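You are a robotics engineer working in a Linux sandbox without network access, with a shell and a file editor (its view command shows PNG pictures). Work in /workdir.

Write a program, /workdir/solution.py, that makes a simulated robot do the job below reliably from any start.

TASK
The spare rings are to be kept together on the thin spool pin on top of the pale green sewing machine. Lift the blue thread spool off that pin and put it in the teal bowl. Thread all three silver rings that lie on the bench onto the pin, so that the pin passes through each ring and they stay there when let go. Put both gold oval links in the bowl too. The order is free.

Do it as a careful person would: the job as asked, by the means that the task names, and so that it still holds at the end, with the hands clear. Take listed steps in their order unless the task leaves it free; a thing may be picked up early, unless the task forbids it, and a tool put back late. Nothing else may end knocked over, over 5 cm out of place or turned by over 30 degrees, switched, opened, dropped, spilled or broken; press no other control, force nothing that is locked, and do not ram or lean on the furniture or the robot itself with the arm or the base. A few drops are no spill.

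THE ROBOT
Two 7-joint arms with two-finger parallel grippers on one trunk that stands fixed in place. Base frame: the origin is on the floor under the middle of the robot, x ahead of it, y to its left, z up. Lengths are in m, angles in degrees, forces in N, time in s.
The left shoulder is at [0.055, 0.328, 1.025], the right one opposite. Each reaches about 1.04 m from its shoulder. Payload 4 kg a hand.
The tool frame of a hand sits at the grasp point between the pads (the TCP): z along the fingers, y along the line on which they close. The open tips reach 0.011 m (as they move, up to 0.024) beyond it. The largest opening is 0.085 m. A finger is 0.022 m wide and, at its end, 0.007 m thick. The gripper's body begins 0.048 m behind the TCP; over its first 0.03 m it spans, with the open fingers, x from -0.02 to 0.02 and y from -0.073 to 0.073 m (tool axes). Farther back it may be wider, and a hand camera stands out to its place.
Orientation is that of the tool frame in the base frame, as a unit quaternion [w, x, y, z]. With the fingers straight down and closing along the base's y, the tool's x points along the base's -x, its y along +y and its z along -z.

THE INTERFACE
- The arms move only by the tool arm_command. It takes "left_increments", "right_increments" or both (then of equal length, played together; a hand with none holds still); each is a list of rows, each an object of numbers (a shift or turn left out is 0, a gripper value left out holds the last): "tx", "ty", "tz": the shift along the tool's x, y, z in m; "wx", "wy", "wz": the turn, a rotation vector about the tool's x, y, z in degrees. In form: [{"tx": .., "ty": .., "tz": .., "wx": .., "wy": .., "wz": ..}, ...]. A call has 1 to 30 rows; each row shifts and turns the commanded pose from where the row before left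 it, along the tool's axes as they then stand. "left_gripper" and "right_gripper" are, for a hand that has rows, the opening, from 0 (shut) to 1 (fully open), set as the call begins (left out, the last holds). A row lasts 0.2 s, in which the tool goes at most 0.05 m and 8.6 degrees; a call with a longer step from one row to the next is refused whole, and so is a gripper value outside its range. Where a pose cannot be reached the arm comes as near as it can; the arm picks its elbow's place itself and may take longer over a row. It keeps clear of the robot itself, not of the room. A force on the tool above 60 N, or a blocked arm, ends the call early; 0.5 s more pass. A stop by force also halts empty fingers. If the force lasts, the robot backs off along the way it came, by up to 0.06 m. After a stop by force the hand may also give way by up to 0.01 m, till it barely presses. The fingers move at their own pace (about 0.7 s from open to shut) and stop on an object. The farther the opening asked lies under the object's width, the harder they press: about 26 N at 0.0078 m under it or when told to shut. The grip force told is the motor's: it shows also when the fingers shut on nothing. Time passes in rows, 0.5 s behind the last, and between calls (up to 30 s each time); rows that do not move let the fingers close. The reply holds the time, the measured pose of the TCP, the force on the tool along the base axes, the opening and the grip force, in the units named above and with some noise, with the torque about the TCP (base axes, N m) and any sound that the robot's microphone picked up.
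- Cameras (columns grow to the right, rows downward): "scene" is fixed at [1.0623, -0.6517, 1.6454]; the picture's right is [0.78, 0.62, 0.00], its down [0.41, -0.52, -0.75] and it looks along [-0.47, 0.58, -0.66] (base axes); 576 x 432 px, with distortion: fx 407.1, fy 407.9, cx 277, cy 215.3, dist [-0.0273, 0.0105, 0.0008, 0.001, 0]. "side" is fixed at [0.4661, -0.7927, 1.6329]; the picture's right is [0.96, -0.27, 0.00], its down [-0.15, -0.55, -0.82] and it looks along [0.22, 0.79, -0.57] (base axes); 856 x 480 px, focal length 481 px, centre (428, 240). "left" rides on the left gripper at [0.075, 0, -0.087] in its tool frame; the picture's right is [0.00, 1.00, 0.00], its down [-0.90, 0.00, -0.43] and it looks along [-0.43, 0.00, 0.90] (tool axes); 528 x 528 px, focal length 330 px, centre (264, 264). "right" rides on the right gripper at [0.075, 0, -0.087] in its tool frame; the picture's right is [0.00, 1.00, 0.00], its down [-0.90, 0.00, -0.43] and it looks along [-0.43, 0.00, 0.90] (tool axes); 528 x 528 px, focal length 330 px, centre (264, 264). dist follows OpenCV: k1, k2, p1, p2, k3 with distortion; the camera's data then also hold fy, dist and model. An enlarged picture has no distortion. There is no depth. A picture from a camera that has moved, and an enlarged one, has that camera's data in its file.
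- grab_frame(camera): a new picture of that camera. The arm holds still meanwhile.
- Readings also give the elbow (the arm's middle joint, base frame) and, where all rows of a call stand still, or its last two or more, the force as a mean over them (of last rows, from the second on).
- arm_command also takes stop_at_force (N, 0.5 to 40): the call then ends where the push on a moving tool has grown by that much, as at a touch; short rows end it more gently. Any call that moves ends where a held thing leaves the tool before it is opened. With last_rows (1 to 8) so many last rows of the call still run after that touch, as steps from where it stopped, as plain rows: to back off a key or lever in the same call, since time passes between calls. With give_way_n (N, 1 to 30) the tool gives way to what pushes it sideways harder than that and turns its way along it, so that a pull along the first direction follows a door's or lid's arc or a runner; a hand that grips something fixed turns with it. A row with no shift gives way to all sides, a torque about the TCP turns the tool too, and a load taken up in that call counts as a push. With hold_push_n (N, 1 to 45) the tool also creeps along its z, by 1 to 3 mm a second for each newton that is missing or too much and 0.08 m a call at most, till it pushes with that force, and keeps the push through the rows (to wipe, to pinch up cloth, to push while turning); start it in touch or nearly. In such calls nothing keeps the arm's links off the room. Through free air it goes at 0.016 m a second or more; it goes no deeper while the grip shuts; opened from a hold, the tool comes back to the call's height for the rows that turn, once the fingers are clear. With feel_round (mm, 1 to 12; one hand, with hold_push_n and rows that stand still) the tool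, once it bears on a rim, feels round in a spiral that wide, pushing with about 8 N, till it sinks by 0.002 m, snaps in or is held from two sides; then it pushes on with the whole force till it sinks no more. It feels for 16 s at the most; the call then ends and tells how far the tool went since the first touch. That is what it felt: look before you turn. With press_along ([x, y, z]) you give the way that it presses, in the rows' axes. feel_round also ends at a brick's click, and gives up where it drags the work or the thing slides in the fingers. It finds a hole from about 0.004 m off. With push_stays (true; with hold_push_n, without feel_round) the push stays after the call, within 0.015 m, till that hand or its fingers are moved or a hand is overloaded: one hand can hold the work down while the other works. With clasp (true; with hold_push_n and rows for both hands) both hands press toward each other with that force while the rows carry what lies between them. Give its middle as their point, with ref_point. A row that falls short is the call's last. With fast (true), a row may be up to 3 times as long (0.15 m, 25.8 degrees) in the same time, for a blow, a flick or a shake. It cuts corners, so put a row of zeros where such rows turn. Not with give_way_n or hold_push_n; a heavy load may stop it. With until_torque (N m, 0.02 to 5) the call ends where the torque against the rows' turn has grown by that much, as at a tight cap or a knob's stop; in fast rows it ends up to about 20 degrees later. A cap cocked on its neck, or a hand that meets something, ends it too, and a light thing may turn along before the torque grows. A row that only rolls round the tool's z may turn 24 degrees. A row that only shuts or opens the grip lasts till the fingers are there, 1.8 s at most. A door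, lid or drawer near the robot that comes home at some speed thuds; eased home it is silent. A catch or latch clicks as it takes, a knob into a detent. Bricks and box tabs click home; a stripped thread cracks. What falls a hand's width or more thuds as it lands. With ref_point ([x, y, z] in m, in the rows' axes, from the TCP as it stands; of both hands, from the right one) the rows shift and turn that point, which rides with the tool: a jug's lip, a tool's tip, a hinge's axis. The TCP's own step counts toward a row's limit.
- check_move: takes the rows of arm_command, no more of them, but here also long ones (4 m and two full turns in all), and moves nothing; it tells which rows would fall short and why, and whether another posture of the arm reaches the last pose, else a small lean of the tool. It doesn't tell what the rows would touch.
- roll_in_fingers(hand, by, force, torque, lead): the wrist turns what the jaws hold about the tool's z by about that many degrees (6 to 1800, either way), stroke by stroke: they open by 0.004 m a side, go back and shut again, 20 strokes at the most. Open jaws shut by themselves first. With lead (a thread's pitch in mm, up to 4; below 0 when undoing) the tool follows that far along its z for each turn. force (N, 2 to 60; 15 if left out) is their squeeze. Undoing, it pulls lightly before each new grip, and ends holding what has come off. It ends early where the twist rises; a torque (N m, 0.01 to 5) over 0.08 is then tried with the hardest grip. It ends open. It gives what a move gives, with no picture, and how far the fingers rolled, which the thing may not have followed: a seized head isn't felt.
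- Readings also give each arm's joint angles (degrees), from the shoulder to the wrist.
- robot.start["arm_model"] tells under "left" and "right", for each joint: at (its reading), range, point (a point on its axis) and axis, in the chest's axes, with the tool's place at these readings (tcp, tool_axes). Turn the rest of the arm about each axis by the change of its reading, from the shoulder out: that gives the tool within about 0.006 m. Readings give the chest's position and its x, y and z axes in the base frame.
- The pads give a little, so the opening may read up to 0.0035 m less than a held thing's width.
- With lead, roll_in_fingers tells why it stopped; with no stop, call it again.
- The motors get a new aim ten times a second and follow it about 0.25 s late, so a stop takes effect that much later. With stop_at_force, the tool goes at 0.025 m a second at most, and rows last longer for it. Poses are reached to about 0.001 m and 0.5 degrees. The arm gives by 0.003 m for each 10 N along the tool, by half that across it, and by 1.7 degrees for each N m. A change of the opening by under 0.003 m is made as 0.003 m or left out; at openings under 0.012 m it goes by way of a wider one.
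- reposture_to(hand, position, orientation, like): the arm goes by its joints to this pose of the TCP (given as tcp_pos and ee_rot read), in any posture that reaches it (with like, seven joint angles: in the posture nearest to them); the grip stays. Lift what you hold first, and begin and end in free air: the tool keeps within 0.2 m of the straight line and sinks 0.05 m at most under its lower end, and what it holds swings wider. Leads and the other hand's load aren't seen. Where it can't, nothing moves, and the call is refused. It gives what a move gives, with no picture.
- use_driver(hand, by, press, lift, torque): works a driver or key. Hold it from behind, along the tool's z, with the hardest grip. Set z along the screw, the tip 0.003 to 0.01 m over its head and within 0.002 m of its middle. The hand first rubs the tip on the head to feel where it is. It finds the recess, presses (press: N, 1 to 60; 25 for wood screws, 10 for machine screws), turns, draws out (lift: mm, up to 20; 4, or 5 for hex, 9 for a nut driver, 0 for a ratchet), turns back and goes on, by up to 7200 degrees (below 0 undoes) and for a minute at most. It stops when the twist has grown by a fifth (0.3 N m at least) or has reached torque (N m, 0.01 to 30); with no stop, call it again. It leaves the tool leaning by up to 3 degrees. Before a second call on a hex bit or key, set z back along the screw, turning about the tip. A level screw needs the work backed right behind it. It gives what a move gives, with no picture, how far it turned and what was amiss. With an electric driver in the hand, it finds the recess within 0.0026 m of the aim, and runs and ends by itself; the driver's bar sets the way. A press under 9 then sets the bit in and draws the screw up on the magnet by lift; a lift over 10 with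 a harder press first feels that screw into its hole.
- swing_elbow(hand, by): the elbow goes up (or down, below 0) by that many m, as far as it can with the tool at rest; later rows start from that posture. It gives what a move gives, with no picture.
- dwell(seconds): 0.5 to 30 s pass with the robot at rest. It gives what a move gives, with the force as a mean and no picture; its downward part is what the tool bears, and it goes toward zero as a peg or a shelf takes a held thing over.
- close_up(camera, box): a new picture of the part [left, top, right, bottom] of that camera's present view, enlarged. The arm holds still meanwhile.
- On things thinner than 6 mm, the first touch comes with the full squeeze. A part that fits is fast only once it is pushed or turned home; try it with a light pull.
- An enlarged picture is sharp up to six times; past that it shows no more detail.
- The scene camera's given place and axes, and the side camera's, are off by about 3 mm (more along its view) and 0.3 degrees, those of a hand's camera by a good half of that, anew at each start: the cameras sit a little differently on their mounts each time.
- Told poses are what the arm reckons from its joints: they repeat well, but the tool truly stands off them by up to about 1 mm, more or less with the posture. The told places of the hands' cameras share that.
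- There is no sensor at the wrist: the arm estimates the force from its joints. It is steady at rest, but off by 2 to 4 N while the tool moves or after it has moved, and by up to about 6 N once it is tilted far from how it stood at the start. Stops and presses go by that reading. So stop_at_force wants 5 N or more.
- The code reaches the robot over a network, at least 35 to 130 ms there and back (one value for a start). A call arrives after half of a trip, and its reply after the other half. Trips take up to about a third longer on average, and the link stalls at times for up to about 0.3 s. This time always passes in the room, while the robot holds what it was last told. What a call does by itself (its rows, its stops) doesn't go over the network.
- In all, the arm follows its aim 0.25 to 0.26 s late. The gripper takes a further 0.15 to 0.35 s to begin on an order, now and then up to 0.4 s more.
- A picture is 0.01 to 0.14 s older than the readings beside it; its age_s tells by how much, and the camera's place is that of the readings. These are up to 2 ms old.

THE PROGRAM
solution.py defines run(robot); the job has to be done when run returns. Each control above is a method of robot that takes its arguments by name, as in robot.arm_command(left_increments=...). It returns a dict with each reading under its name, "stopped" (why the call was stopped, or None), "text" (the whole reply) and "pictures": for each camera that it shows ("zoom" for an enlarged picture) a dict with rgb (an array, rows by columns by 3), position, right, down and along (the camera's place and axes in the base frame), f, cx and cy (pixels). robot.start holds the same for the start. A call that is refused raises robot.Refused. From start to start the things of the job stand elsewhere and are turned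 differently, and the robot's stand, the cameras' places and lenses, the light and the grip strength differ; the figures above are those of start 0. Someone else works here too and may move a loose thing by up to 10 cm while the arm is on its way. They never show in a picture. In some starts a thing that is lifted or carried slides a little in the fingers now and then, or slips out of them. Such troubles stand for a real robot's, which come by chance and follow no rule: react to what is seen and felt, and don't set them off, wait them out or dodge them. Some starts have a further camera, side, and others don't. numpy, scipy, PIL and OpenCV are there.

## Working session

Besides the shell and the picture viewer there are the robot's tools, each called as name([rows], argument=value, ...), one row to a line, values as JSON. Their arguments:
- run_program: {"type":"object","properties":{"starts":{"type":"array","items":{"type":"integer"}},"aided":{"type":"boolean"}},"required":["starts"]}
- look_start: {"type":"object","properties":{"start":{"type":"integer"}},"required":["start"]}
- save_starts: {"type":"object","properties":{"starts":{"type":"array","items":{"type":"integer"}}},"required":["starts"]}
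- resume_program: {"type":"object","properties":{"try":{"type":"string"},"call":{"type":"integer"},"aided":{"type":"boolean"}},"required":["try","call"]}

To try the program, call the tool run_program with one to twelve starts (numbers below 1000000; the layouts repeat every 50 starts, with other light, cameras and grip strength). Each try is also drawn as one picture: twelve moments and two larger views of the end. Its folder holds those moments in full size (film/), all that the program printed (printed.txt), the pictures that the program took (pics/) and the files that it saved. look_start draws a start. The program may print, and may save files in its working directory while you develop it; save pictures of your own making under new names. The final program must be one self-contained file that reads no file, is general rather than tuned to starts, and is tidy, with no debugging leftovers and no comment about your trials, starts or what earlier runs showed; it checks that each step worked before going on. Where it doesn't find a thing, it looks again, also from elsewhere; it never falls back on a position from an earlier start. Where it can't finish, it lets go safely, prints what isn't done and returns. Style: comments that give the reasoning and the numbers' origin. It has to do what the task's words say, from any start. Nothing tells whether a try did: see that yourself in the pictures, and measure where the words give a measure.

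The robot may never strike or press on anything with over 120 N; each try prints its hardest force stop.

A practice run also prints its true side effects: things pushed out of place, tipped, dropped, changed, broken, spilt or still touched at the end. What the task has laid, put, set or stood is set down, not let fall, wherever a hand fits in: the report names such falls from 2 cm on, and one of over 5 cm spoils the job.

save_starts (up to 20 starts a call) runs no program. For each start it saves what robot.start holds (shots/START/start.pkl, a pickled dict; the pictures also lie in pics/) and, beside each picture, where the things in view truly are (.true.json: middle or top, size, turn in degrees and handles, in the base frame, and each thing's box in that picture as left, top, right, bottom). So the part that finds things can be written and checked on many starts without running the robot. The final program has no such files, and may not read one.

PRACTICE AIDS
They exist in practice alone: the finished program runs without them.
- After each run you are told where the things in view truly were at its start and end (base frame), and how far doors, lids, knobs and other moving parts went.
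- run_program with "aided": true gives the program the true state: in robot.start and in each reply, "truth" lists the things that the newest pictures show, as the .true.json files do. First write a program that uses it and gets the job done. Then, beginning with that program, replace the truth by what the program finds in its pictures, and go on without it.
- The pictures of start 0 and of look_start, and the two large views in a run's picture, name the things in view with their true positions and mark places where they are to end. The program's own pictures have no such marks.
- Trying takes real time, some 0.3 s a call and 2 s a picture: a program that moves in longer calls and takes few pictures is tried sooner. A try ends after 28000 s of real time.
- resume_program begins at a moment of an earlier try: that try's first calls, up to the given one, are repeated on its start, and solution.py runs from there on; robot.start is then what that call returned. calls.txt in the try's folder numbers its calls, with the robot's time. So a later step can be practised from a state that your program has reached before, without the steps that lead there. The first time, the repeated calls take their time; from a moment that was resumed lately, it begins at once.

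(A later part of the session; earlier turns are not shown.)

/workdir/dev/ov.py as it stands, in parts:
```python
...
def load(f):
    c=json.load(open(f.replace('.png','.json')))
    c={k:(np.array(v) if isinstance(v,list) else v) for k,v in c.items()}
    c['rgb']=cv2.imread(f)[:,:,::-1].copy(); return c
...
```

```bash
cd /workdir; ls; ls dev; cat dev/p1_geom.py
```

```text
dev
pics
runs
shots
solution.py
start0
tab.py
tab2.py
tab3.py
kin.py
lib0.py
mont.py
ov.py
p1_geom.py
p2_arm.py
p3_plan.py
t_plan.py
import itertools
from dataclasses import dataclass, field

import cv2
import numpy as np
from scipy import ndimage, optimize
from scipy.spatial.transform import Rotation

# ---------------------------------------------------------------------------
# The workplace. Sizes are measured ones, in m. The "site" frame has its origin
# under the spool pin, u towards the wall, v along the machine towards its
# needle; z stays the height above the floor. Where the site lies is seen anew.
# ---------------------------------------------------------------------------
BENCH_Z, BED_Z, TOP_Z, PIN_TOP_Z = 0.800, 0.850, 1.070, 1.110
BENCH_U, BENCH_V = (-0.375, 0.325), (-0.75, 0.41)
MACHINE = np.array([  # boxes as u, v and z ranges
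    [-0.090, 0.090, -0.100, 0.300, BENCH_Z, BED_Z],   # bed
    [-0.060, 0.060, -0.092, 0.010, BED_Z, TOP_Z],     # pillar
    [-0.045, 0.045, 0.000, 0.292, 0.980, TOP_Z],      # arm
    [-0.048, 0.048, 0.222, 0.292, 0.925, TOP_Z]])     # head
FITTINGS = np.array([
    [-0.045, 0.045, -0.124, -0.092, 0.975, 1.065],    # hand wheel
    [-0.074, -0.060, -0.045, -0.005, 0.880, 0.920],   # start button, with room to spare
    [-0.025, 0.030, 0.230, 0.315, BED_Z, 0.940],      # needle, foot and lifter
    [-0.003, 0.003, -0.003, 0.003, TOP_Z, PIN_TOP_Z],  # spool pin
    [0.130, 0.600, -0.450, -0.150, BENCH_Z, 0.890],   # stamp and ink pad
    [0.170, 0.600, -1.000, -0.300, 1.120, 1.700],     # drawers on the wall
    [0.320, 0.600, -2.000, 2.000, 0.000, 2.500],      # wall
    [-0.200, 0.600, 0.600, 2.000, 0.000, 2.500]])     # cabinet

RING_R, RING_WIRE = 0.018, 0.003                      # centre line and wire radius: 42 mm over all
LINK_A, LINK_B, LINK_WIRE = 0.0225, 0.0105, 0.002     # half axes of the centre line: 49 x 25 mm
SPOOL_R, SPOOL_H = 0.016, 0.045
BOWL_R, BOWL_H, BOWL_FLOOR = 0.059, 0.061, 0.007
# The middle of the bowl's wall as (radius, height); the wall is 7 mm thick.
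BOWL_WALL = np.array([[0, .0035], [.018, .0035], [.031, .010], [.043, .021], [.052, .037], [.0585, .0575]])
BOWL_HALF_WALL = 0.0035

UP = np.array([0.0, 0.0, 1.0])
FULL_GAP = 0.085


def heading(degrees):
    """Level unit vectors at these angles from the base's x axis."""
    a = np.radians(degrees)
    return np.stack([np.cos(a), np.sin(a), np.zeros_like(a)], -1)


def bearing(vector):
    return np.degrees(np.arctan2(vector[..., 1], vector[..., 0]))


def wrap(degrees, period=360.0):
    return (degrees + period / 2) % period - period / 2


def grid(*ranges):
    """Every combination of the given values, as one flat array for each range."""
    return [g.ravel().astype(float) for g in np.meshgrid(*ranges, indexing="ij")]


# A pose of a hand is five numbers: the TCP, the azimuth towards which the fingers
# lean, and their tilt from straight down. The jaws then always close along a level
# line, as things that lie flat need, and the camera rides on the upper side.
def tool_axes(azimuth, tilt):
    ahead, t = heading(np.asarray(azimuth, float)), np.radians(tilt)[..., None]
    x, z = ahead * np.cos(t) + UP * np.sin(t), ahead * np.sin(t) - UP * np.cos(t)
    return np.stack([x, np.cross(z, x), z], -1)


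def pose_for(point, azimuth, tilt, in_tool=(0, 0, 0)):
    """The poses that bring the tool's point in_tool to point."""
    azimuth, tilt = np.broadcast_arrays(np.asarray(azimuth, float), np.asarray(tilt, float))
    offset = np.einsum("...ij,...j->...i", tool_axes(azimuth, tilt), np.asarray(in_tool, float))
    return np.concatenate([point - offset, azimuth[..., None], tilt[..., None]], -1)


def to_base(poses, points):
    """Points given in the tool frame, for each of the poses."""
    axes = tool_axes(poses[..., 3], poses[..., 4])
    return poses[..., None, :3] + points @ np.swapaxes(axes, -1, -2)


def to_tool(pose, points):
    return (points - pose[:3]) @ tool_axes(pose[3], pose[4])


def shifted(poses, shift):
    moved = np.array(poses, float)
    moved[..., :3] += shift
    return moved


def backed(poses, distance):
    """The poses drawn back along the fingers."""
    return shifted(poses, -distance * tool_axes(poses[..., 3], poses[..., 4])[..., 2])


def between(start, end, step, turn):
    """Poses from start (left out) to end, at most step (m) and turn (degrees) apart."""
    change = end - start
    count = max(1, int(np.ceil(max(np.linalg.norm(change[:3]) / step, np.hypot(*change[3:]) / turn))))
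    return start + change * np.linspace(0, 1, count + 1)[1:, None]


def tip_reach(gap):
    """How far the finger tips stand beyond the TCP. The fingers swing on 57.5 mm
    links, so this grows from 11 mm (open) to 24 mm (shut)."""
    return np.sqrt(0.0575 ** 2 - (gap / 2 - 0.0057) ** 2) - 0.033


def hand_balls(gap):
    """The hand at this opening as balls (x, y, z, radius) in the tool frame."""
    half, tip = gap / 2, tip_reach(gap)
    swing = np.radians(40) - np.arcsin((half - 0.0057) / 0.0575)
    knuckle = (0.0306 + 0.0315 * np.cos(swing) + 0.0038 * np.sin(swing),
               -0.0835 + 0.0315 * np.sin(swing) - 0.0038 * np.cos(swing))
    bars = [  # (y, z) of both ends, half the bar's width along x, radius, count
        ((half + 0.004, tip - 0.004), (half + 0.004, tip - 0.034), 0.0075, 0.004, 5),   # pad
        ((half + 0.008, tip - 0.014), (half + 0.012, tip - 0.040), 0.001, 0.007, 3),    # its back
        ((half + 0.0255, tip - 0.051), knuckle, 0.007, 0.007, 6),                       # outer link
        ((half + 0.0075, tip - 0.0445), (0.0132, -0.0775), 0.013, 0.007, 4)]            # inner link
    balls = [(sx * x, sy * y, z, radius) for a, b, x, radius, count in bars
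             for y, z in np.linspace(a, b, count) for sx in (-1, 1) for sy in (-1, 1)]
    balls += [(0, y, -0.080, 0.020) for y in (-0.042, -0.02, 0, 0.02, 0.042)]           # palm
    balls += [(0, 0, z, 0.042) for z in np.arange(-0.115, -0.28, -0.03)] + [(0, 0, -0.31, 0.06)]
    balls += [(0.082, 0, -0.102, 0.022), (0.056, 0, -0.115, 0.012)]                     # camera
    balls += [(0.055, y, -0.155, 0.025) for y in (-0.028, 0, 0.028)]                    # wrist housing
    balls += [(-0.045, y, z, 0.018) for y in (-0.006, 0.006) for z in (-0.096, -0.112)]  # plug box
    return np.array(balls)


def box_distance(points, boxes):
    """Distance to the nearest of the boxes; below 0 inside one."""
    middle, half = (boxes[:, 1::2] + boxes[:, ::2]) / 2, (boxes[:, 1::2] - boxes[:, ::2]) / 2
    out = np.abs(points[..., None, :] - middle) - half
    return (np.linalg.norm(np.maximum(out, 0), axis=-1) + np.minimum(out.max(-1), 0)).min(-1)


def bowl_distance(points, foot):
    """Distance to the wall of the bowl that stands at foot, from inside or outside."""
    local = points - foot
    flat = np.stack([np.hypot(local[..., 0], local[..., 1]), local[..., 2]], -1)[..., None, :]
    start, edge = BOWL_WALL[:-1], np.diff(BOWL_WALL, axis=0)
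    along = np.clip(((flat - start) * edge).sum(-1) / (edge ** 2).sum(-1), 0, 1)
    return np.linalg.norm(flat - start - along[..., None] * edge, axis=-1).min(-1) - BOWL_HALF_WALL


@dataclass
class Thing:
    """A ring, link or spool. Its axis is a link's length, or a spool's or ring's bore."""
    kind: str
    centre: np.ndarray
    axis: np.ndarray
    score: float = 1.0
    tried: list = field(default_factory=list)   # azimuths of grasps that missed it

    @property
    def half_height(self):
        if self.kind == "spool":
            return SPOOL_H / 2 if abs(self.axis[2]) > 0.7 else SPOOL_R
        return RING_WIRE if self.kind == "ring" else LINK_WIRE

    def balls(self):
        """Its shape as balls (x, y, z, radius)."""
        turn = np.radians(np.arange(0, 360, 30))[:, None]
        side = np.cross(self.axis, UP if abs(self.axis[2]) < 0.7 else heading(0.0))
        side /= np.linalg.norm(side)
        circle = np.cos(turn) * side + np.sin(turn) * np.cross(self.axis, side)
        if self.kind == "ring":
            points, radius = RING_R * circle, RING_WIRE
        elif self.kind == "link":
            points, radius = LINK_A * np.cos(turn) * self.axis + LINK_B * np.sin(turn) * side, LINK_WIRE
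        else:
            radius = 0.003
            points = np.vstack([(SPOOL_R - radius) * circle + end * (SPOOL_H / 2 - radius) * self.axis
                                for end in (-1, 0, 1)])
        return np.column_stack([self.centre + points, np.full(len(points), radius)])


class Site:
    """Where the machine stands, and with it the bench; and the loose things seen there."""

    def __init__(self, pin, yaw):
        self.pin, self.yaw = np.array([pin[0], pin[1], 0.0]), yaw
        self.bowl = None     # the middle of its foot
        self.things = []     # what still lies about

    @property
    def axes(self):
        return np.column_stack([heading(self.yaw), heading(self.yaw + 90), UP])

    def local(self, points):
        return (points - self.pin) @ self.axes

    def base(self, points):
        return np.asarray(points, float) @ self.axes.T + self.pin

    def inside_bench(self, points):
        """How far the points lie inside the bench's outline, seen from above."""
        u, v = np.moveaxis(self.local(points)[..., :2], -1, 0)
        return np.minimum(np.minimum(u - BENCH_U[0], BENCH_U[1] - u), np.minimum(v - BENCH_V[0], BENCH_V[1] - v))

    def clearance(self, poses, balls, floor=None, bowl=True, pin=True, avoid=()):
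        """The least free room round these balls of the tool frame, for each pose.
        What lies under the height floor is left out: the fingers are to touch it."""
        points = to_base(poses, balls[:, :3])
        boxes = np.vstack([MACHINE, FITTINGS])
        boxes = boxes[(boxes[:, 5] > (floor or 0) + 1e-4) & (pin | (boxes[:, 5] != PIN_TOP_Z))]
        room = box_distance(self.local(points), boxes)
        if floor is None:
            room = np.minimum(room, points[..., 2] - BENCH_Z)
        if bowl and self.bowl is not None:
            room = np.minimum(room, bowl_distance(points, self.bowl))
        for thing in avoid:   # as an upright cylinder round it
            radius = {"ring": 0.021, "link": 0.021, "spool": 0.026}[thing.kind]
            out = np.linalg.norm((points - thing.centre)[..., :2], axis=-1) - radius
            room = np.minimum(room, np.maximum(out, points[..., 2] - thing.centre[2] - thing.half_height))
        return (room - balls[:, 3]).min(-1)
```

```bash
cd /workdir; cat dev/p2_arm.py; cat dev/p3_plan.py; cat dev/t_plan.py
```

```text
# ---------------------------------------------------------------------------
# Moving an arm
# ---------------------------------------------------------------------------
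class Setback(Exception):
    """A step did not work; the job looks again and goes on from what it sees."""


class Dropped(Setback):
    """The held thing left the fingers."""


class Arm:
    def __init__(self, robot, hand):
        self.robot, self.hand, self.reading = robot, hand, robot.start
        model = robot.start["arm_model"][hand]
        joints = np.array(model["point"]) + robot.start["chest position"]
        self.upper, self.fore = np.linalg.norm(joints[3] - joints[1]), np.linalg.norm(joints[5] - joints[3])
        self.palm = np.linalg.norm(np.array(model["tcp"]) - model["point"][5])   # wrist to TCP
        self.shoulder = np.array([*joints[0, :2], joints[1, 2]])
        self.first_axis = np.sign(model["axis"][0][2])
        self.aim = None         # the commanded pose, once the arm is in its working posture
        self.gap = FULL_GAP     # the opening at which the fingers are expected to stand
        self.load = None        # the balls of the held thing, in the tool frame

    def read(self, name):
        return self.reading[f"{self.hand}_{name}"]

    def measured(self):
        """The pose that the arm reports."""
        w, x, y, z = self.read("ee_rot")
        axes = Rotation.from_quat([x, y, z, w]).as_matrix()
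        azimuth = bearing(axes[:, 1]) + 90
        if self.aim is not None:
            azimuth = self.aim[3] + wrap(azimuth - self.aim[3])
        return np.array([*self.read("tcp_pos"), azimuth, np.degrees(np.arctan2(axes[2, 0], -axes[2, 2]))])

    def balls(self, gap=None):
        hand = hand_balls(self.gap if gap is None else gap)
        return hand if self.load is None else np.vstack([hand, self.load])

    def facing(self, point):
        """The azimuth of a point as seen from the shoulder."""
        return bearing(np.asarray(point)[..., :3] - self.shoulder)

    def triangle(self, poses):
        """Shoulder to wrist, and the angles from upright of upper arm and forearm, elbow up."""
        wrist = backed(poses, self.palm)[..., :3] - self.shoulder
        span = np.linalg.norm(wrist, axis=-1)
        line = np.arccos(wrist[..., 2] / span)

        def corner(near, far):
            return np.arccos(np.clip((near ** 2 + span ** 2 - far ** 2) / (2 * near * span), -1, 1))
        return wrist, line - corner(self.upper, self.fore), line + corner(self.fore, self.upper)

    def strain(self, poses):
        """0 for a pose that the arm takes with ease, 1 at the edge of what it can do."""
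        wrist, _, fore = self.triangle(poses)
        span, plane = np.linalg.norm(wrist, axis=-1), bearing(wrist)
        forearm = heading(plane) * np.sin(fore)[..., None] + UP * np.cos(fore)[..., None]
        fingers = tool_axes(poses[..., 3], poses[..., 4])[..., 2]
        bend = np.degrees(np.arccos(np.clip((forearm * fingers).sum(-1), -1, 1)))
        return np.maximum.reduce([
            np.zeros_like(span),
            1 - (self.upper + self.fore - 0.006 - span) / 0.06,   # elbow 14 degrees short of straight
            1 - (span - 0.275) / 0.08,                            # elbow 7 degrees short of its stop
            1 - (0.15 - np.hypot(wrist[..., 0], wrist[..., 1])) / -0.1,   # wrist over the shoulder
            1 - (110 - bend) / 15,                                # the wrist bends 117 degrees
            1 - (140 - np.abs(poses[..., 3] - plane)) / 60])      # the hand rolls 175 degrees

    def take_posture(self, pose):
        """Go by the joints into the working posture: elbow up, camera on top, and
        the three rolling joints at the middle of their range."""
        wrist, upper, fore = self.triangle(pose)
        upper, fore = np.degrees([upper, fore])
        like = [self.first_axis * bearing(wrist), upper, 0, fore - upper, 0, 180 - pose[4] - fore, 0]
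        x, y, z, w = Rotation.from_matrix(tool_axes(pose[3], pose[4])).as_quat()
        try:
            self.reading = self.robot.reposture_to(hand=self.hand, position=pose[:3].tolist(), like=[
                float(angle) for angle in like], orientation=[float(c) for c in (w, x, y, z)])
        except self.robot.Refused as refusal:
            raise Setback(f"the {self.hand} arm cannot take its posture: {refusal}")
        self.aim = pose.copy()
        self.check_arrival(pose)

    def check_arrival(self, pose):
        now = self.measured()
        if self.reading["stopped"] or np.linalg.norm(now[:3] - pose[:3]) > 0.008 or np.abs(now - pose)[3:].max() > 3:
            self.aim = now
            raise Setback(f"the {self.hand} arm did not get there ({self.reading['stopped']})")

    def play(self, poses, **options):
        """One call through up to 30 poses. Says whether it ran to its end."""
        rows, last = [], self.aim
        for pose in poses:
            axes = tool_axes(last[3], last[4])
            turn = Rotation.from_matrix(axes.T @ tool_axes(pose[3], pose[4])).as_rotvec(degrees=True)
            rows.append(dict(zip(("tx", "ty", "tz", "wx", "wy", "wz"), [*to_tool(last, pose[:3]).tolist(), *turn.tolist()])))
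            last = pose
        self.reading = self.robot.arm_command(**{f"{self.hand}_increments": rows}, **options)
        # After a stop the command lies where the tool got to.
        self.aim = self.measured() if self.reading["stopped"] else last.copy()
        if self.load is not None and ("left the tool" in (self.reading["stopped"] or "")
                                      or self.read("finger_gap") < 0.003):
            self.load = None
            raise Dropped("it left the fingers")
        return not self.reading["stopped"]

    def move(self, *stations, step=0.03, turn=6.0):
        """Through the stations along straight lines, at step m a row at most."""
        poses = np.vstack([between(a, b, step, turn) for a, b in zip((self.aim, *stations), stations)])
        for part in np.array_split(poses, int(np.ceil(len(poses) / 30))):
            self.play(part)
            self.check_arrival(part[-1])

    def feel(self, goal, step=0.002):
        """Creep towards goal. Says whether something was touched on the way."""
        poses = between(self.aim, goal, step, 2.0)
        parts = np.array_split(poses, int(np.ceil(len(poses) / 30)))
        return not all(self.play(part, stop_at_force=5) for part in parts)

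    def set_gap(self, gap):
        """Set the fingers, which lets go of what they hold. Gives the opening reached."""
        self.load, self.gap = None, gap
        self.play([self.aim], **{f"{self.hand}_gripper": float(np.clip(gap / FULL_GAP, 0, 1))})
        for _ in range(4):   # the gripper may begin late
            before = self.read("finger_gap")
            if abs(before - gap) < 0.002 and gap > 0:
                break
            self.play([self.aim])
            if abs(self.read("finger_gap") - before) < 0.0005:
                break
        self.gap = self.read("finger_gap")
        return self.gap

    def route(self, site, goal, shun=None):
        """The shortest free way to goal with at most two stations between. These lie
        above and in front of its two ends, where the bench is open."""
        start, balls = self.aim, self.balls()
        ends = np.array([start, goal])
        # 25 mm of room, but near an end no more than there is at that end.
        end_room = np.minimum(site.clearance(ends, balls), 0.025) - 0.002
        allowed = max(1.0, self.strain(ends).max() + 0.02)
        front = -heading(site.yaw)

        def stations(end, other):
            heights = sorted({end[2], end[2] + 0.04, end[2] + 0.09, max(other[2], end[2]), 1.0, 1.17, 1.23})
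            return [np.array([*(end[:3] + back * front)[:2], z, *(end[3:] + share * (other - end)[3:])])
                    for z in heights if z >= min(end[2], other[2])
                    for back in (0, 0.06, 0.12, 0.2) for share in (0, 0.5, 1)]

        def length(a, b):
            return np.linalg.norm((b - a)[:3]) + 0.001 * np.hypot(*(b - a)[3:])

        known = {}

        def leg_cost(a, b):
            key = a.tobytes() + b.tobytes()
            if key not in known:
                poses = between(a, b, 0.012, 5.0)
                away = np.linalg.norm(poses[:, None, :3] - ends[:, :3], axis=-1)
                need = np.minimum(0.025, (end_room + 0.2 * away).min(1))
                free = self.strain(poses).max() <= allowed and (site.clearance(poses, balls) >= need).all()
                risk = shun(poses).mean() if free and shun else 0
                known[key] = length(a, b) * (1 + 3 * risk) if free else np.inf
            return known[key]

        ways = [[start, goal]] + [[start, a, b, goal] for a in stations(start, goal) for b in stations(goal, start)]
        lengths = [sum(length(a, b) for a, b in zip(way, way[1:])) + 0.005 * len(way) for way in ways]
        best, best_cost = None, np.inf
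        for index in np.argsort(lengths):
            if lengths[index] >= best_cost:
                break
            way, cost = ways[index], 0.005 * len(ways[index])
            for leg in (0, -2, 1)[:len(way) - 1]:   # the outer legs are shared by many ways
                cost += leg_cost(way[leg], way[leg + 1]) if cost < best_cost else 0
            if cost < best_cost:
                best, best_cost = way, cost
        if best is None:
            raise Setback(f"no free way for the {self.hand} hand")
        return [b for a, b in zip(best, best[1:]) if length(a, b) > 1e-6] or [goal]

    def travel(self, site, goal, shun=None):
        self.move(*self.route(site, goal, shun), step=0.04 if self.load is None else 0.025)


# ---------------------------------------------------------------------------
# Choosing grasps and releases
# ---------------------------------------------------------------------------
LOOK_BACK = 0.075   # from here the thing shows just above the finger tips


@dataclass
class Grasp:
    arm: Arm
    pose: np.ndarray    # with the jaws shut on the thing
    width: float        # of the thing between them
    opening: float      # of the jaws on the way there
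    cost: float


def pad_point(tilt, gap, height):
    """The middle of the pad's level section at this height above its lowest corner."""
    t = np.radians(tilt)
    side = np.minimum(0.022, height / np.maximum(np.abs(np.sin(t)), 1e-6)) / 2
    z = tip_reach(gap) - (height - side * np.abs(np.sin(t))) / np.cos(t)
    return np.stack([np.sign(t) * (side - 0.011), np.zeros_like(z), z], -1)


def crowding(room):
    """A cost that grows as the free room falls under 15 mm."""
    return np.where(room < 0.001, np.inf, 4 * np.clip(1 - room / 0.015, 0, 1) ** 2)


def effort(arm, *pose_sets):
    """A cost for the hardest of the poses; out of reach is infinite."""
    strain = np.max([arm.strain(poses) for poses in pose_sets], axis=0)
    return np.where(strain > 0.9, np.inf, strain ** 2)


def threading_poses(site, arm, centre, bore, stack):
    """For a ring with this centre and bore in the tool frame: the poses over the pin
    and on the stack, the ring's slant, and the cost, for the best lean of the hand."""
    azimuth, tilt = grid(arm.facing(site.pin) + np.arange(-30, 31, 10), np.arange(10, 76, 2))
    slant = np.arccos(np.abs(tool_axes(azimuth, tilt) @ bore)[:, 2].clip(0, 1))
    half = (RING_WIRE + RING_R * np.sin(slant))[:, None]
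    over = pose_for(site.pin + UP * (PIN_TOP_Z + 0.008 + half), azimuth, tilt, centre)
    down = pose_for(site.pin + UP * (TOP_Z + stack + half), azimuth, tilt, centre)
    body = hand_balls(0.055)
    cost = (effort(arm, over, down) + (np.degrees(slant) / 25) ** 2
            + crowding(site.clearance(down, body[body[:, 2] < -0.015], pin=False)) / 2
            + (wrap(azimuth - arm.facing(site.pin)) / 40) ** 2)
    best = np.argmin(cost)
    return over[best], down[best], np.degrees(slant[best]), cost[best]


def bowl_release(site, arm, load, gap):
    """The pose in which the hand lets go of this load in the bowl, how far the load
    is then above the bowl's wall, and the cost. The knuckles are wider than the bowl,
    so the more the hand leans, the less deep it gets."""
    centre = load[:, :3].mean(0)
    tilt, ahead, height = grid(np.arange(0, 51, 5), (-0.006, 0, 0.006, 0.012), np.arange(0.060, 0.004, -0.002))
    poses = pose_for(np.column_stack([ahead, 0 * ahead, height]), 0 * tilt, tilt, centre)

    def room(balls):
        return (bowl_distance(to_base(poses, balls[:, :3]), np.zeros(3)) - balls[:, 3]).min(-1).reshape(44, -1)
    hand, thing = room(hand_balls(gap)), room(load)
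    # The bowl is 3 mm out of round and is seen to 2 mm.
    depth = np.cumprod((hand > 0.005) & (thing > 0), axis=1).sum(1) - 1
    rows = np.arange(len(depth))
    lowest = poses.reshape(44, -1, 5)[rows, depth]
    fall = np.where(depth < 0, np.inf, height.reshape(44, -1)[rows, depth] - BOWL_FLOOR
                    - (centre @ tool_axes(0.0, lowest[:, 4])[:, 2].T - (to_base(lowest * [0, 0, 0, 0, 1], load[:, :3])[..., 2] - load[:, 3]).min(1)))
    pick, azimuth = grid(rows, arm.facing(site.bowl) + np.arange(-90, 91, 15))
    pick = pick.astype(int)
    out = np.column_stack([site.bowl + heading(azimuth) * lowest[pick, :1] + UP * lowest[pick, 2:3], azimuth, lowest[pick, 4]])
    cost = (effort(arm, out, backed(out, 0.09)) + crowding(site.clearance(out, hand_balls(gap), floor=BENCH_Z, bowl=False))
            + (fall[pick] / 0.012) ** 2 + (out[:, 4] / 40) ** 2 + ((azimuth - arm.facing(site.bowl)) / 90) ** 2)
    best = np.argmin(cost)
    return out[best], fall[pick][best], cost[best]


def held_balls(thing, pose):
    balls = thing.balls()
    return np.column_stack([to_tool(pose, balls[:, :3]), balls[:, 3]])


def grasps_of_lying(site, arm, thing):
    """Poses, widths, openings and costs of the grasps on a thing that lies or stands on a surface."""
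    floor = thing.centre[2] - thing.half_height
    facing = arm.facing(thing.centre)
    tilts = np.arange(-30, 71, 5)
    if abs(thing.axis[2]) > 0.7:   # round from above
        azimuth, tilt = grid(facing + np.arange(-130, 131, 10), tilts)
        width = np.full_like(tilt, 2 * (RING_R + RING_WIRE) if thing.kind == "ring" else 2 * SPOOL_R)
        cost = np.zeros_like(tilt)
    else:
        # Across its length it settles in the jaws by itself; end to end is second best.
        quarter, skew, tilt = grid(range(4), (-10, 0, 10), tilts)
        azimuth = facing + wrap(bearing(thing.axis) + 90 * quarter + skew - facing)
        endwise = quarter % 2 == 1
        sizes = (2 * (LINK_A + LINK_WIRE), 2 * (LINK_B + LINK_WIRE)) if thing.kind == "link" else (SPOOL_H, 2 * SPOOL_R)
        width = np.where(endwise, *sizes)
        cost = 2.5 * endwise + np.abs(skew) * np.where(endwise, 0.3, 0.06)
    height = thing.half_height - (0.004 if thing.kind == "spool" else 0.0003)
    poses = pose_for(thing.centre, azimuth, tilt, pad_point(tilt, width, height))
    cost = cost + effort(arm, poses, backed(poses, LOOK_BACK), shifted(poses, 0.03 * UP))
    cost += (tilt / 35) ** 2 + ((azimuth - facing) / 120) ** 2
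    for missed in thing.tried:
        cost += 3 * np.exp(-(wrap(azimuth - missed, 180) / 25) ** 2)
    others = [other for other in site.things if other is not thing]
    spare = np.zeros_like(cost)
    total = np.full_like(cost, np.inf)
    for size, extra in itertools.product(np.unique(width), (0.016, 0.008)):   # 8 mm a side, in a tight place 4
        these = np.flatnonzero(np.isfinite(cost) & (width == size))
        balls = hand_balls(size + extra)
        room = np.minimum.reduce([site.clearance(backed(poses[these], d), balls, floor=floor) for d in (0, 0.035, LOOK_BACK)])
        near = site.clearance(poses[these], balls[balls[:, 2] > 0], floor=2.6, bowl=False, avoid=others) if False else 1
        new = cost[these] + crowding(room) + (extra < 0.01)
        better = new < total[these]
        total[these[better]], spare[these[better]] = new[better], extra
    return poses, width, width + spare, total


def grasps_on_pin(site, arm, spool):
    """The same for the spool on its pin, which has to come straight up by the pin's length."""
    facing = arm.facing(spool.centre)
    azimuth, tilt = grid(facing + np.arange(-30, 31, 10), np.arange(20, 81, 2))
    poses = pose_for(spool.centre + 0.005 * UP, azimuth, tilt, (0, 0, 0.010))
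    opening = np.full_like(tilt, 0.056)
    cost = (effort(arm, poses, shifted(poses, SPOOL_LIFT * UP)) + (tilt / 70) ** 2 + ((azimuth - facing) / 40) ** 2
            + crowding(site.clearance(poses, hand_balls(0.056), pin=False)) / 2)
    return poses, np.full_like(tilt, 2 * SPOOL_R), opening, cost


SPOOL_LIFT = PIN_TOP_Z - TOP_Z + 0.012


def on_pin(site, thing):
    return np.linalg.norm((thing.centre - site.pin)[:2]) < 0.015 and thing.centre[2] > TOP_Z


def choose_grasp(site, arms, thing):
    """The best grasp of any of the arms, counting what it takes to put the thing away."""
    best = None
    for arm in arms:
        poses, width, opening, cost = (grasps_on_pin if on_pin(site, thing) else grasps_of_lying)(site, arm, thing)
        order = [i for i in np.argsort(cost) if np.isfinite(cost[i])]
        seen = set()
        for i in order:
            if best is not None and cost[i] >= best.cost:
                break
            if (poses[i, 4], width[i]) in seen:   # the azimuth does not change how it sits in the hand
                continue
            seen.add((poses[i, 4], width[i]))
            if thing.kind == "ring":
                later = threading_poses(site, arm, to_tool(poses[i], thing.centre), to_tool(poses[i], poses[i, :3] + UP), 0)[3]
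            else:
                later = bowl_release(site, arm, held_balls(thing, poses[i]), width[i] + 0.008)[2]
            if np.isfinite(later) and (best is None or cost[i] + later < best.cost):
                best = Grasp(arm, poses[i], width[i], opening[i], cost[i] + later)
    return best

import sys,json,pickle,time
exec(open('/workdir/dev/p1_geom.py').read()+open('/workdir/dev/p2_arm.py').read()+open('/workdir/dev/p3_plan.py').read())
np.set_printoptions(precision=3,suppress=True,linewidth=160)
class R: pass
def truth_site(T):
    P=[x for x in T if x['name']=='spool pin'][0]; site=Site(P['top'],P['yaw']+90)
    for x in T:
        if x['name']=='bowl': site.bowl=np.array([*x['centre'][:2],.8])
        k={'harness ring':'ring','hook link':'link','thread spool':'spool'}.get(x['name'])
        if k: site.things.append(Thing(k,np.array(x['centre']),heading(float(x['yaw'])) if k=='link' else UP))
    return site
if __name__=='__main__':
  for s in map(int,sys.argv[1:]):
    r=R(); r.start=pickle.load(open(f'/workdir/shots/{s}/start.pkl','rb'))
    site=truth_site(json.load(open(f'/workdir/shots/{s}/pics/000_scene.true.json'))['things'])
    arms=[Arm(r,'left'),Arm(r,'right')]
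    for t in sorted(site.things,key=lambda t:t.kind):
        t0=time.time(); g=choose_grasp(site,arms,t)
        if g is None: print(s,t.kind,t.centre,'NONE'); continue
        if t.kind=='ring': o=threading_poses(site,g.arm,to_tool(g.pose,t.centre),to_tool(g.pose,g.pose[:3]+UP),0); o='pin tilt %.0f slant %.0f cost %.1f'%(o[0][4],o[2],o[3])
        else: o=bowl_release(site,g.arm,held_balls(t,g.pose),g.width+.008); o='bowl tilt %.0f fall %.3f cost %.1f'%(o[0][4],o[1],o[2])
        print(s,t.kind,site.local(t.centre)[:2],g.arm.hand,'rel az %.0f tilt %.0f'%(g.pose[3]-g.arm.facing(t.centre),g.pose[4]),'w %.3f %.3f cost %.1f'%(g.width,g.opening,g.cost),o,'%.1fs'%(time.time()-t0))
```

View /workdir/start0/pics/000_scene.png

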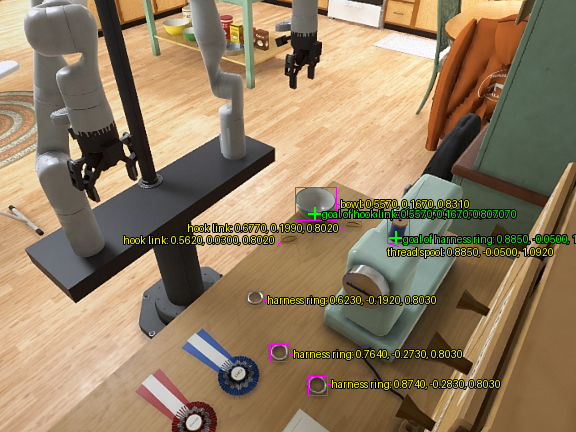

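```bash
cd /workdir; cat dev/ov.py; cat dev/mont.py; cat dev/lib0.py | head -120; ls runs runs/*; python3 -c "
import json;print(json.dumps(json.load(open('shots/0/pics/000_scene.true.json')),indent=0)[:3000])"
```

```text
import numpy as np, json, cv2, itertools
def load(f):
    c=json.load(open(f.replace('.png','.json')))
    c={k:(np.array(v) if isinstance(v,list) else v) for k,v in c.items()}
    c['rgb']=cv2.imread(f)[:,:,::-1].copy(); return c
def proj(c,P):
    d=np.asarray(P,float)-c['position']; z=d@c['along']; x=d@c['right']/z; y=d@c['down']/z
    if 'dist' in c:
        k1,k2,p1,p2,k3=c['dist']; r=x*x+y*y; g=1+k1*r+k2*r*r+k3*r**3
        x,y=x*g+2*p1*x*y+p2*(r+2*x*x),y*g+p1*(r+2*y*y)+2*p2*x*y
    return np.stack([c['cx']+c['f']*x,c['cy']+c.get('fy',c['f'])*y],-1),z
def ray(c,u,v):
    d=c['along']+c['right']*(u-c['cx'])/c['f']+c['down']*(v-c['cy'])/c.get('fy',c['f']); return d/np.linalg.norm(d)
def tri(obs):
    A=np.zeros((3,3));b=np.zeros(3)
    for c,u,v in obs:
        d=ray(c,u,v);M=np.eye(3)-np.outer(d,d);A+=M;b+=M@c['position']
    return np.linalg.solve(A,b)
def onz(c,u,v,z):
    d=ray(c,u,v); return c['position']+d*(z-c['position'][2])/d[2]
def draw(c,boxes,pin,yaw,s=2):
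    im=cv2.resize(c['rgb'],None,fx=s,fy=s,interpolation=cv2.INTER_CUBIC)
    a=np.radians(yaw);R=np.array([[np.cos(a),-np.sin(a),0],[np.sin(a),np.cos(a),0],[0,0,1]])
    for b in boxes:
        C=np.array(list(itertools.product(b[0:2],b[2:4],b[4:6])))@R.T+[pin[0],pin[1],0]
        for i in range(8):
            for k in (1,2,4):
                if not i&k:
                    L=np.linspace(C[i],C[i|k],40);uv,z=proj(c,L);ok=(z>0.05)&(np.abs(uv).max(1)<2000)
                    if ok.sum()>1: cv2.polylines(im,[(uv[ok]*s*16).astype(np.int32)],False,(255,0,0),1,cv2.LINE_AA,4)
    return im
import sys
from PIL import Image, ImageDraw
out,cols=sys.argv[1],int(sys.argv[2]); fs=sys.argv[3:]
sc=1
if fs[0].startswith('s='): sc=float(fs[0][2:]); fs=fs[1:]
ims=[Image.open(f).convert('RGB') for f in fs]
ims=[i.resize((int(i.width*sc),int(i.height*sc)),Image.LANCZOS) for i in ims] if sc!=1 else ims
w=max(i.width for i in ims);h=max(i.height for i in ims)
W=Image.new('RGB',(w*cols,h*((len(ims)+cols-1)//cols)))
D=ImageDraw.Draw(W)
for i,im in enumerate(ims):
    W.paste(im,(w*(i%cols),h*(i//cols))); D.text((w*(i%cols)+3,h*(i//cols)+3),fs[i][-38:],fill='red')
W.save(out)
import numpy as np, pickle, time
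from scipy.spatial.transform import Rotation as Rot
np.set_printoptions(precision=4,suppress=True,linewidth=160)
def frame(az,tilt):
    a,t=np.radians(az),np.radians(tilt)
    z=np.array([np.sin(t)*np.cos(a),np.sin(t)*np.sin(a),-np.cos(t)]); x=np.array([np.cos(t)*np.cos(a),np.cos(t)*np.sin(a),np.sin(t)])
    return np.column_stack([x,np.cross(z,x),z])
def quat(R):
    x,y,z,w=Rot.from_matrix(R).as_quat(); return [float(w),float(x),float(y),float(z)]
def mat(q): return Rot.from_quat([q[1],q[2],q[3],q[0]]).as_matrix()
class Kin:
    def __init__(s,m,chest):
        s.at=np.radians(m['at']); s.rng=np.radians(m['range']); s.pt=np.array(m['point'])+chest
        s.ax=np.array(m['axis']); s.ax/=np.linalg.norm(s.ax,axis=1)[:,None]
        s.tcp=np.array(m['tcp'])+chest; s.R=np.array(m['tool_axes']).T
    def fk(s,q):
        R=np.eye(3);t=np.zeros(3);P=[];A=[]
        for i in range(7):
            p=R@s.pt[i]+t; a=R@s.ax[i]; P.append(p);A.append(a)
            r=Rot.from_rotvec(a*(q[i]-s.at[i])).as_matrix(); R=r@R; t=r@(t-p)+p
        return R@s.tcp+t,R@s.R,np.array(P),np.array(A)
    def ik(s,p,R):
        az=np.arctan2(p[1]-s.pt[1][1],p[0]-s.pt[1][0])
        q=np.array([az*s.ax[0][2],0.5,0,1.5,0,0.5,0])
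        for i in range(100):
            c,C,P,A=s.fk(q); e=np.r_[p-c,Rot.from_matrix(R@C.T).as_rotvec()*.3]
            J=np.vstack([np.cross(A,c-P).T,A.T*.3]); J[:,2]=0
            q=q+np.clip(J.T@np.linalg.solve(J@J.T+1e-4*np.eye(6),e),-.3,.3)
            if np.linalg.norm(e)<1e-4: break
        return np.degrees(q),np.linalg.norm(e)
class Arm:
    def __init__(s,robot,h):
        s.r=robot;s.h=h;s.last=robot.start;s.k=Kin(robot.start['arm_model'][h],np.array(robot.start['chest position'])) if 'arm_model' in robot.start else None;s.n=0;s.cmd=s.pose()
    def get(s,k): return s.last[s.h+'_'+k]
    def pose(s): return np.array(s.get('tcp_pos')),mat(s.get('ee_rot'))
    def rep(s,tag):
        p,R=s.pose();print(tag,'t',s.last['time'],p,'tilt %.2f'%np.degrees(np.arccos(min(1,-R[2,2]))),'F',s.get('ft_force'),'gap',s.get('finger_gap'),s.get('grip_force'),'q',s.get('joint angles'),(s.last['stopped'] or '')[:70])
    def jump(s,p,R):
        q,e=s.k.ik(np.array(p),R); print('ik',q,e)
        s.last=s.r.reposture_to(hand=s.h,position=[float(x) for x in p],orientation=quat(R),like=[float(x) for x in q]); s.rep('jump'); s.cmd=(np.array(p,float),R)
    def go(s,p,R=None,grip=None,step=.04,**kw):
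        p0,R0=s.cmd; R=R0 if R is None else R; p=np.array(p,float)
        w=Rot.from_matrix(R0.T@R).as_rotvec()
        n=int(max(1,np.ceil(np.linalg.norm(p-p0)/step),np.ceil(np.degrees(np.linalg.norm(w))/7)))
        rows=[]
        for i in range(n):
            t=(R0@Rot.from_rotvec(w*i/n).as_matrix()).T@(p-p0)/n
            rows.append(dict(zip(['tx','ty','tz','wx','wy','wz'],map(float,np.r_[t,np.degrees(w)/n]))))
        if grip is not None: kw[s.h+'_gripper']=grip
        s.last=s.r.arm_command(**{s.h+'_increments':rows},**kw); s.rep('go %s'%p); s.cmd=s.pose() if s.last['stopped'] else (p,R)
    def grip(s,g):
        s.last=s.r.arm_command(**{s.h+'_increments':[{}],s.h+'_gripper':g}); s.rep('grip %s'%g)
def save(name,rep):
    pickle.dump(rep,open(name+'.pkl','wb'))
def proj(c,P):
    d=np.asarray(P,float)-c['position']; z=d@c['along']; return np.array([c['cx']+c['f']*(d@c['right'])/z,c['cy']+c['f']*(d@c['down'])/z]),z
def zoom(robot,c,cam,P,rad):
    uv,z=proj(c,P); r=c['f']*rad/z; H,W=c['rgb'].shape[:2]
    return robot.close_up(camera=cam,box=[int(max(0,uv[0]-r)),int(max(0,uv[1]-r)),int(min(W,uv[0]+r)),int(min(H,uv[1]+r))])
def tip(g): return np.interp(g,[0,.026,.043,.0553,.068,.0852],[.0242,.0242,.0225,.0203,.0169,.011])
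runs:
004_start0
005_start0
006_start0
007_start0

runs/004_start0:
calls.txt
film
film.png
pics
printed.txt
solution.py

runs/005_start0:
calls.txt
film
film.png
pics
printed.txt
solution.py

runs/006_start0:
calls.txt
film
film.png
g0.pkl
g1.pkl
g2.pkl
g3.pkl
g4.pkl
g5.pkl
pics
printed.txt
solution.py

runs/007_start0:
calls.txt
film
film.png
g0.pkl
g1.pkl
g2.pkl
g3.pkl
g4.pkl
g5.pkl
pics
printed.txt
solution.py
{
"time_s": 0.0,
"things": [
{
"name": "thread spool",
"centre": [
0.885,
-0.05,
1.092
],
"size": [
0.032,
0.032,
0.045
],
"yaw": -90.0,
"tilt": 1,
"foot_top_z": [
1.07,
1.115
],
"box": [
387,
214,
409,
243
]
},
{
"name": "bowl",
"centre": [
0.557,
0.167,
0.831
],
"size": [
0.124,
0.118,
0.061
],
"yaw": -84.0,
"tilt": 0,
"foot_top_z": [
0.8,
0.861
],
"box": [
295,
187,
336,
220
]
},
{
"name": "harness ring",
"centre": [
0.874,
-0.283,
0.803
],
"size": [
0.042,
0.042,
0.006
],
"yaw": -85.0,
"tilt": 0,
"foot_top_z": [
0.8,
0.806
],
"box": [
308,
376,
327,
395
]
},
{
"name": "spool pin",
"top": [
0.885,
-0.05,
1.07
],
"size": [
0.016,
0.016
],
"yaw": -90.0
},
{
"name": "harness ring",
"centre": [
0.623,
-0.192,
0.803
],
"size": [
0.042,
0.042,
0.006
],
"yaw": 32.0,
"tilt": 0,
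"foot_top_z": [
0.8,
0.806
],
"box": [
247,
291,
263,
305
]
},
{
"name": "harness ring",
"centre": [
0.764,
-0.273,
0.803
],
"size": [
0.042,
0.042,
0.006
],
"yaw": -154.0,
"tilt": 0,
"foot_top_z": [
0.8,
0.806
],
"box": [
270,
344,
289,
361
]
},
{
"name": "hook link",
"centre": [
0.562,
0.03,
0.802
],
"size": [
0.049,
0.025,
0.004
],
"yaw": 57.0,
"tilt": 0,
"foot_top_z": [
0.8,
0.804
],
"box": [
281,
235,
297,
243
]
},
{
"name": "hook link",
"centre": [
0.677,
0.199,
0.802
],
"size": [
0.049,
0.025,
0.004
],
"yaw": 29.0,
"tilt": 0,
"foot_top_z": [
0.8,
0.804
],
"box": [
345,
221,
361,
227
]
}
]
}
```

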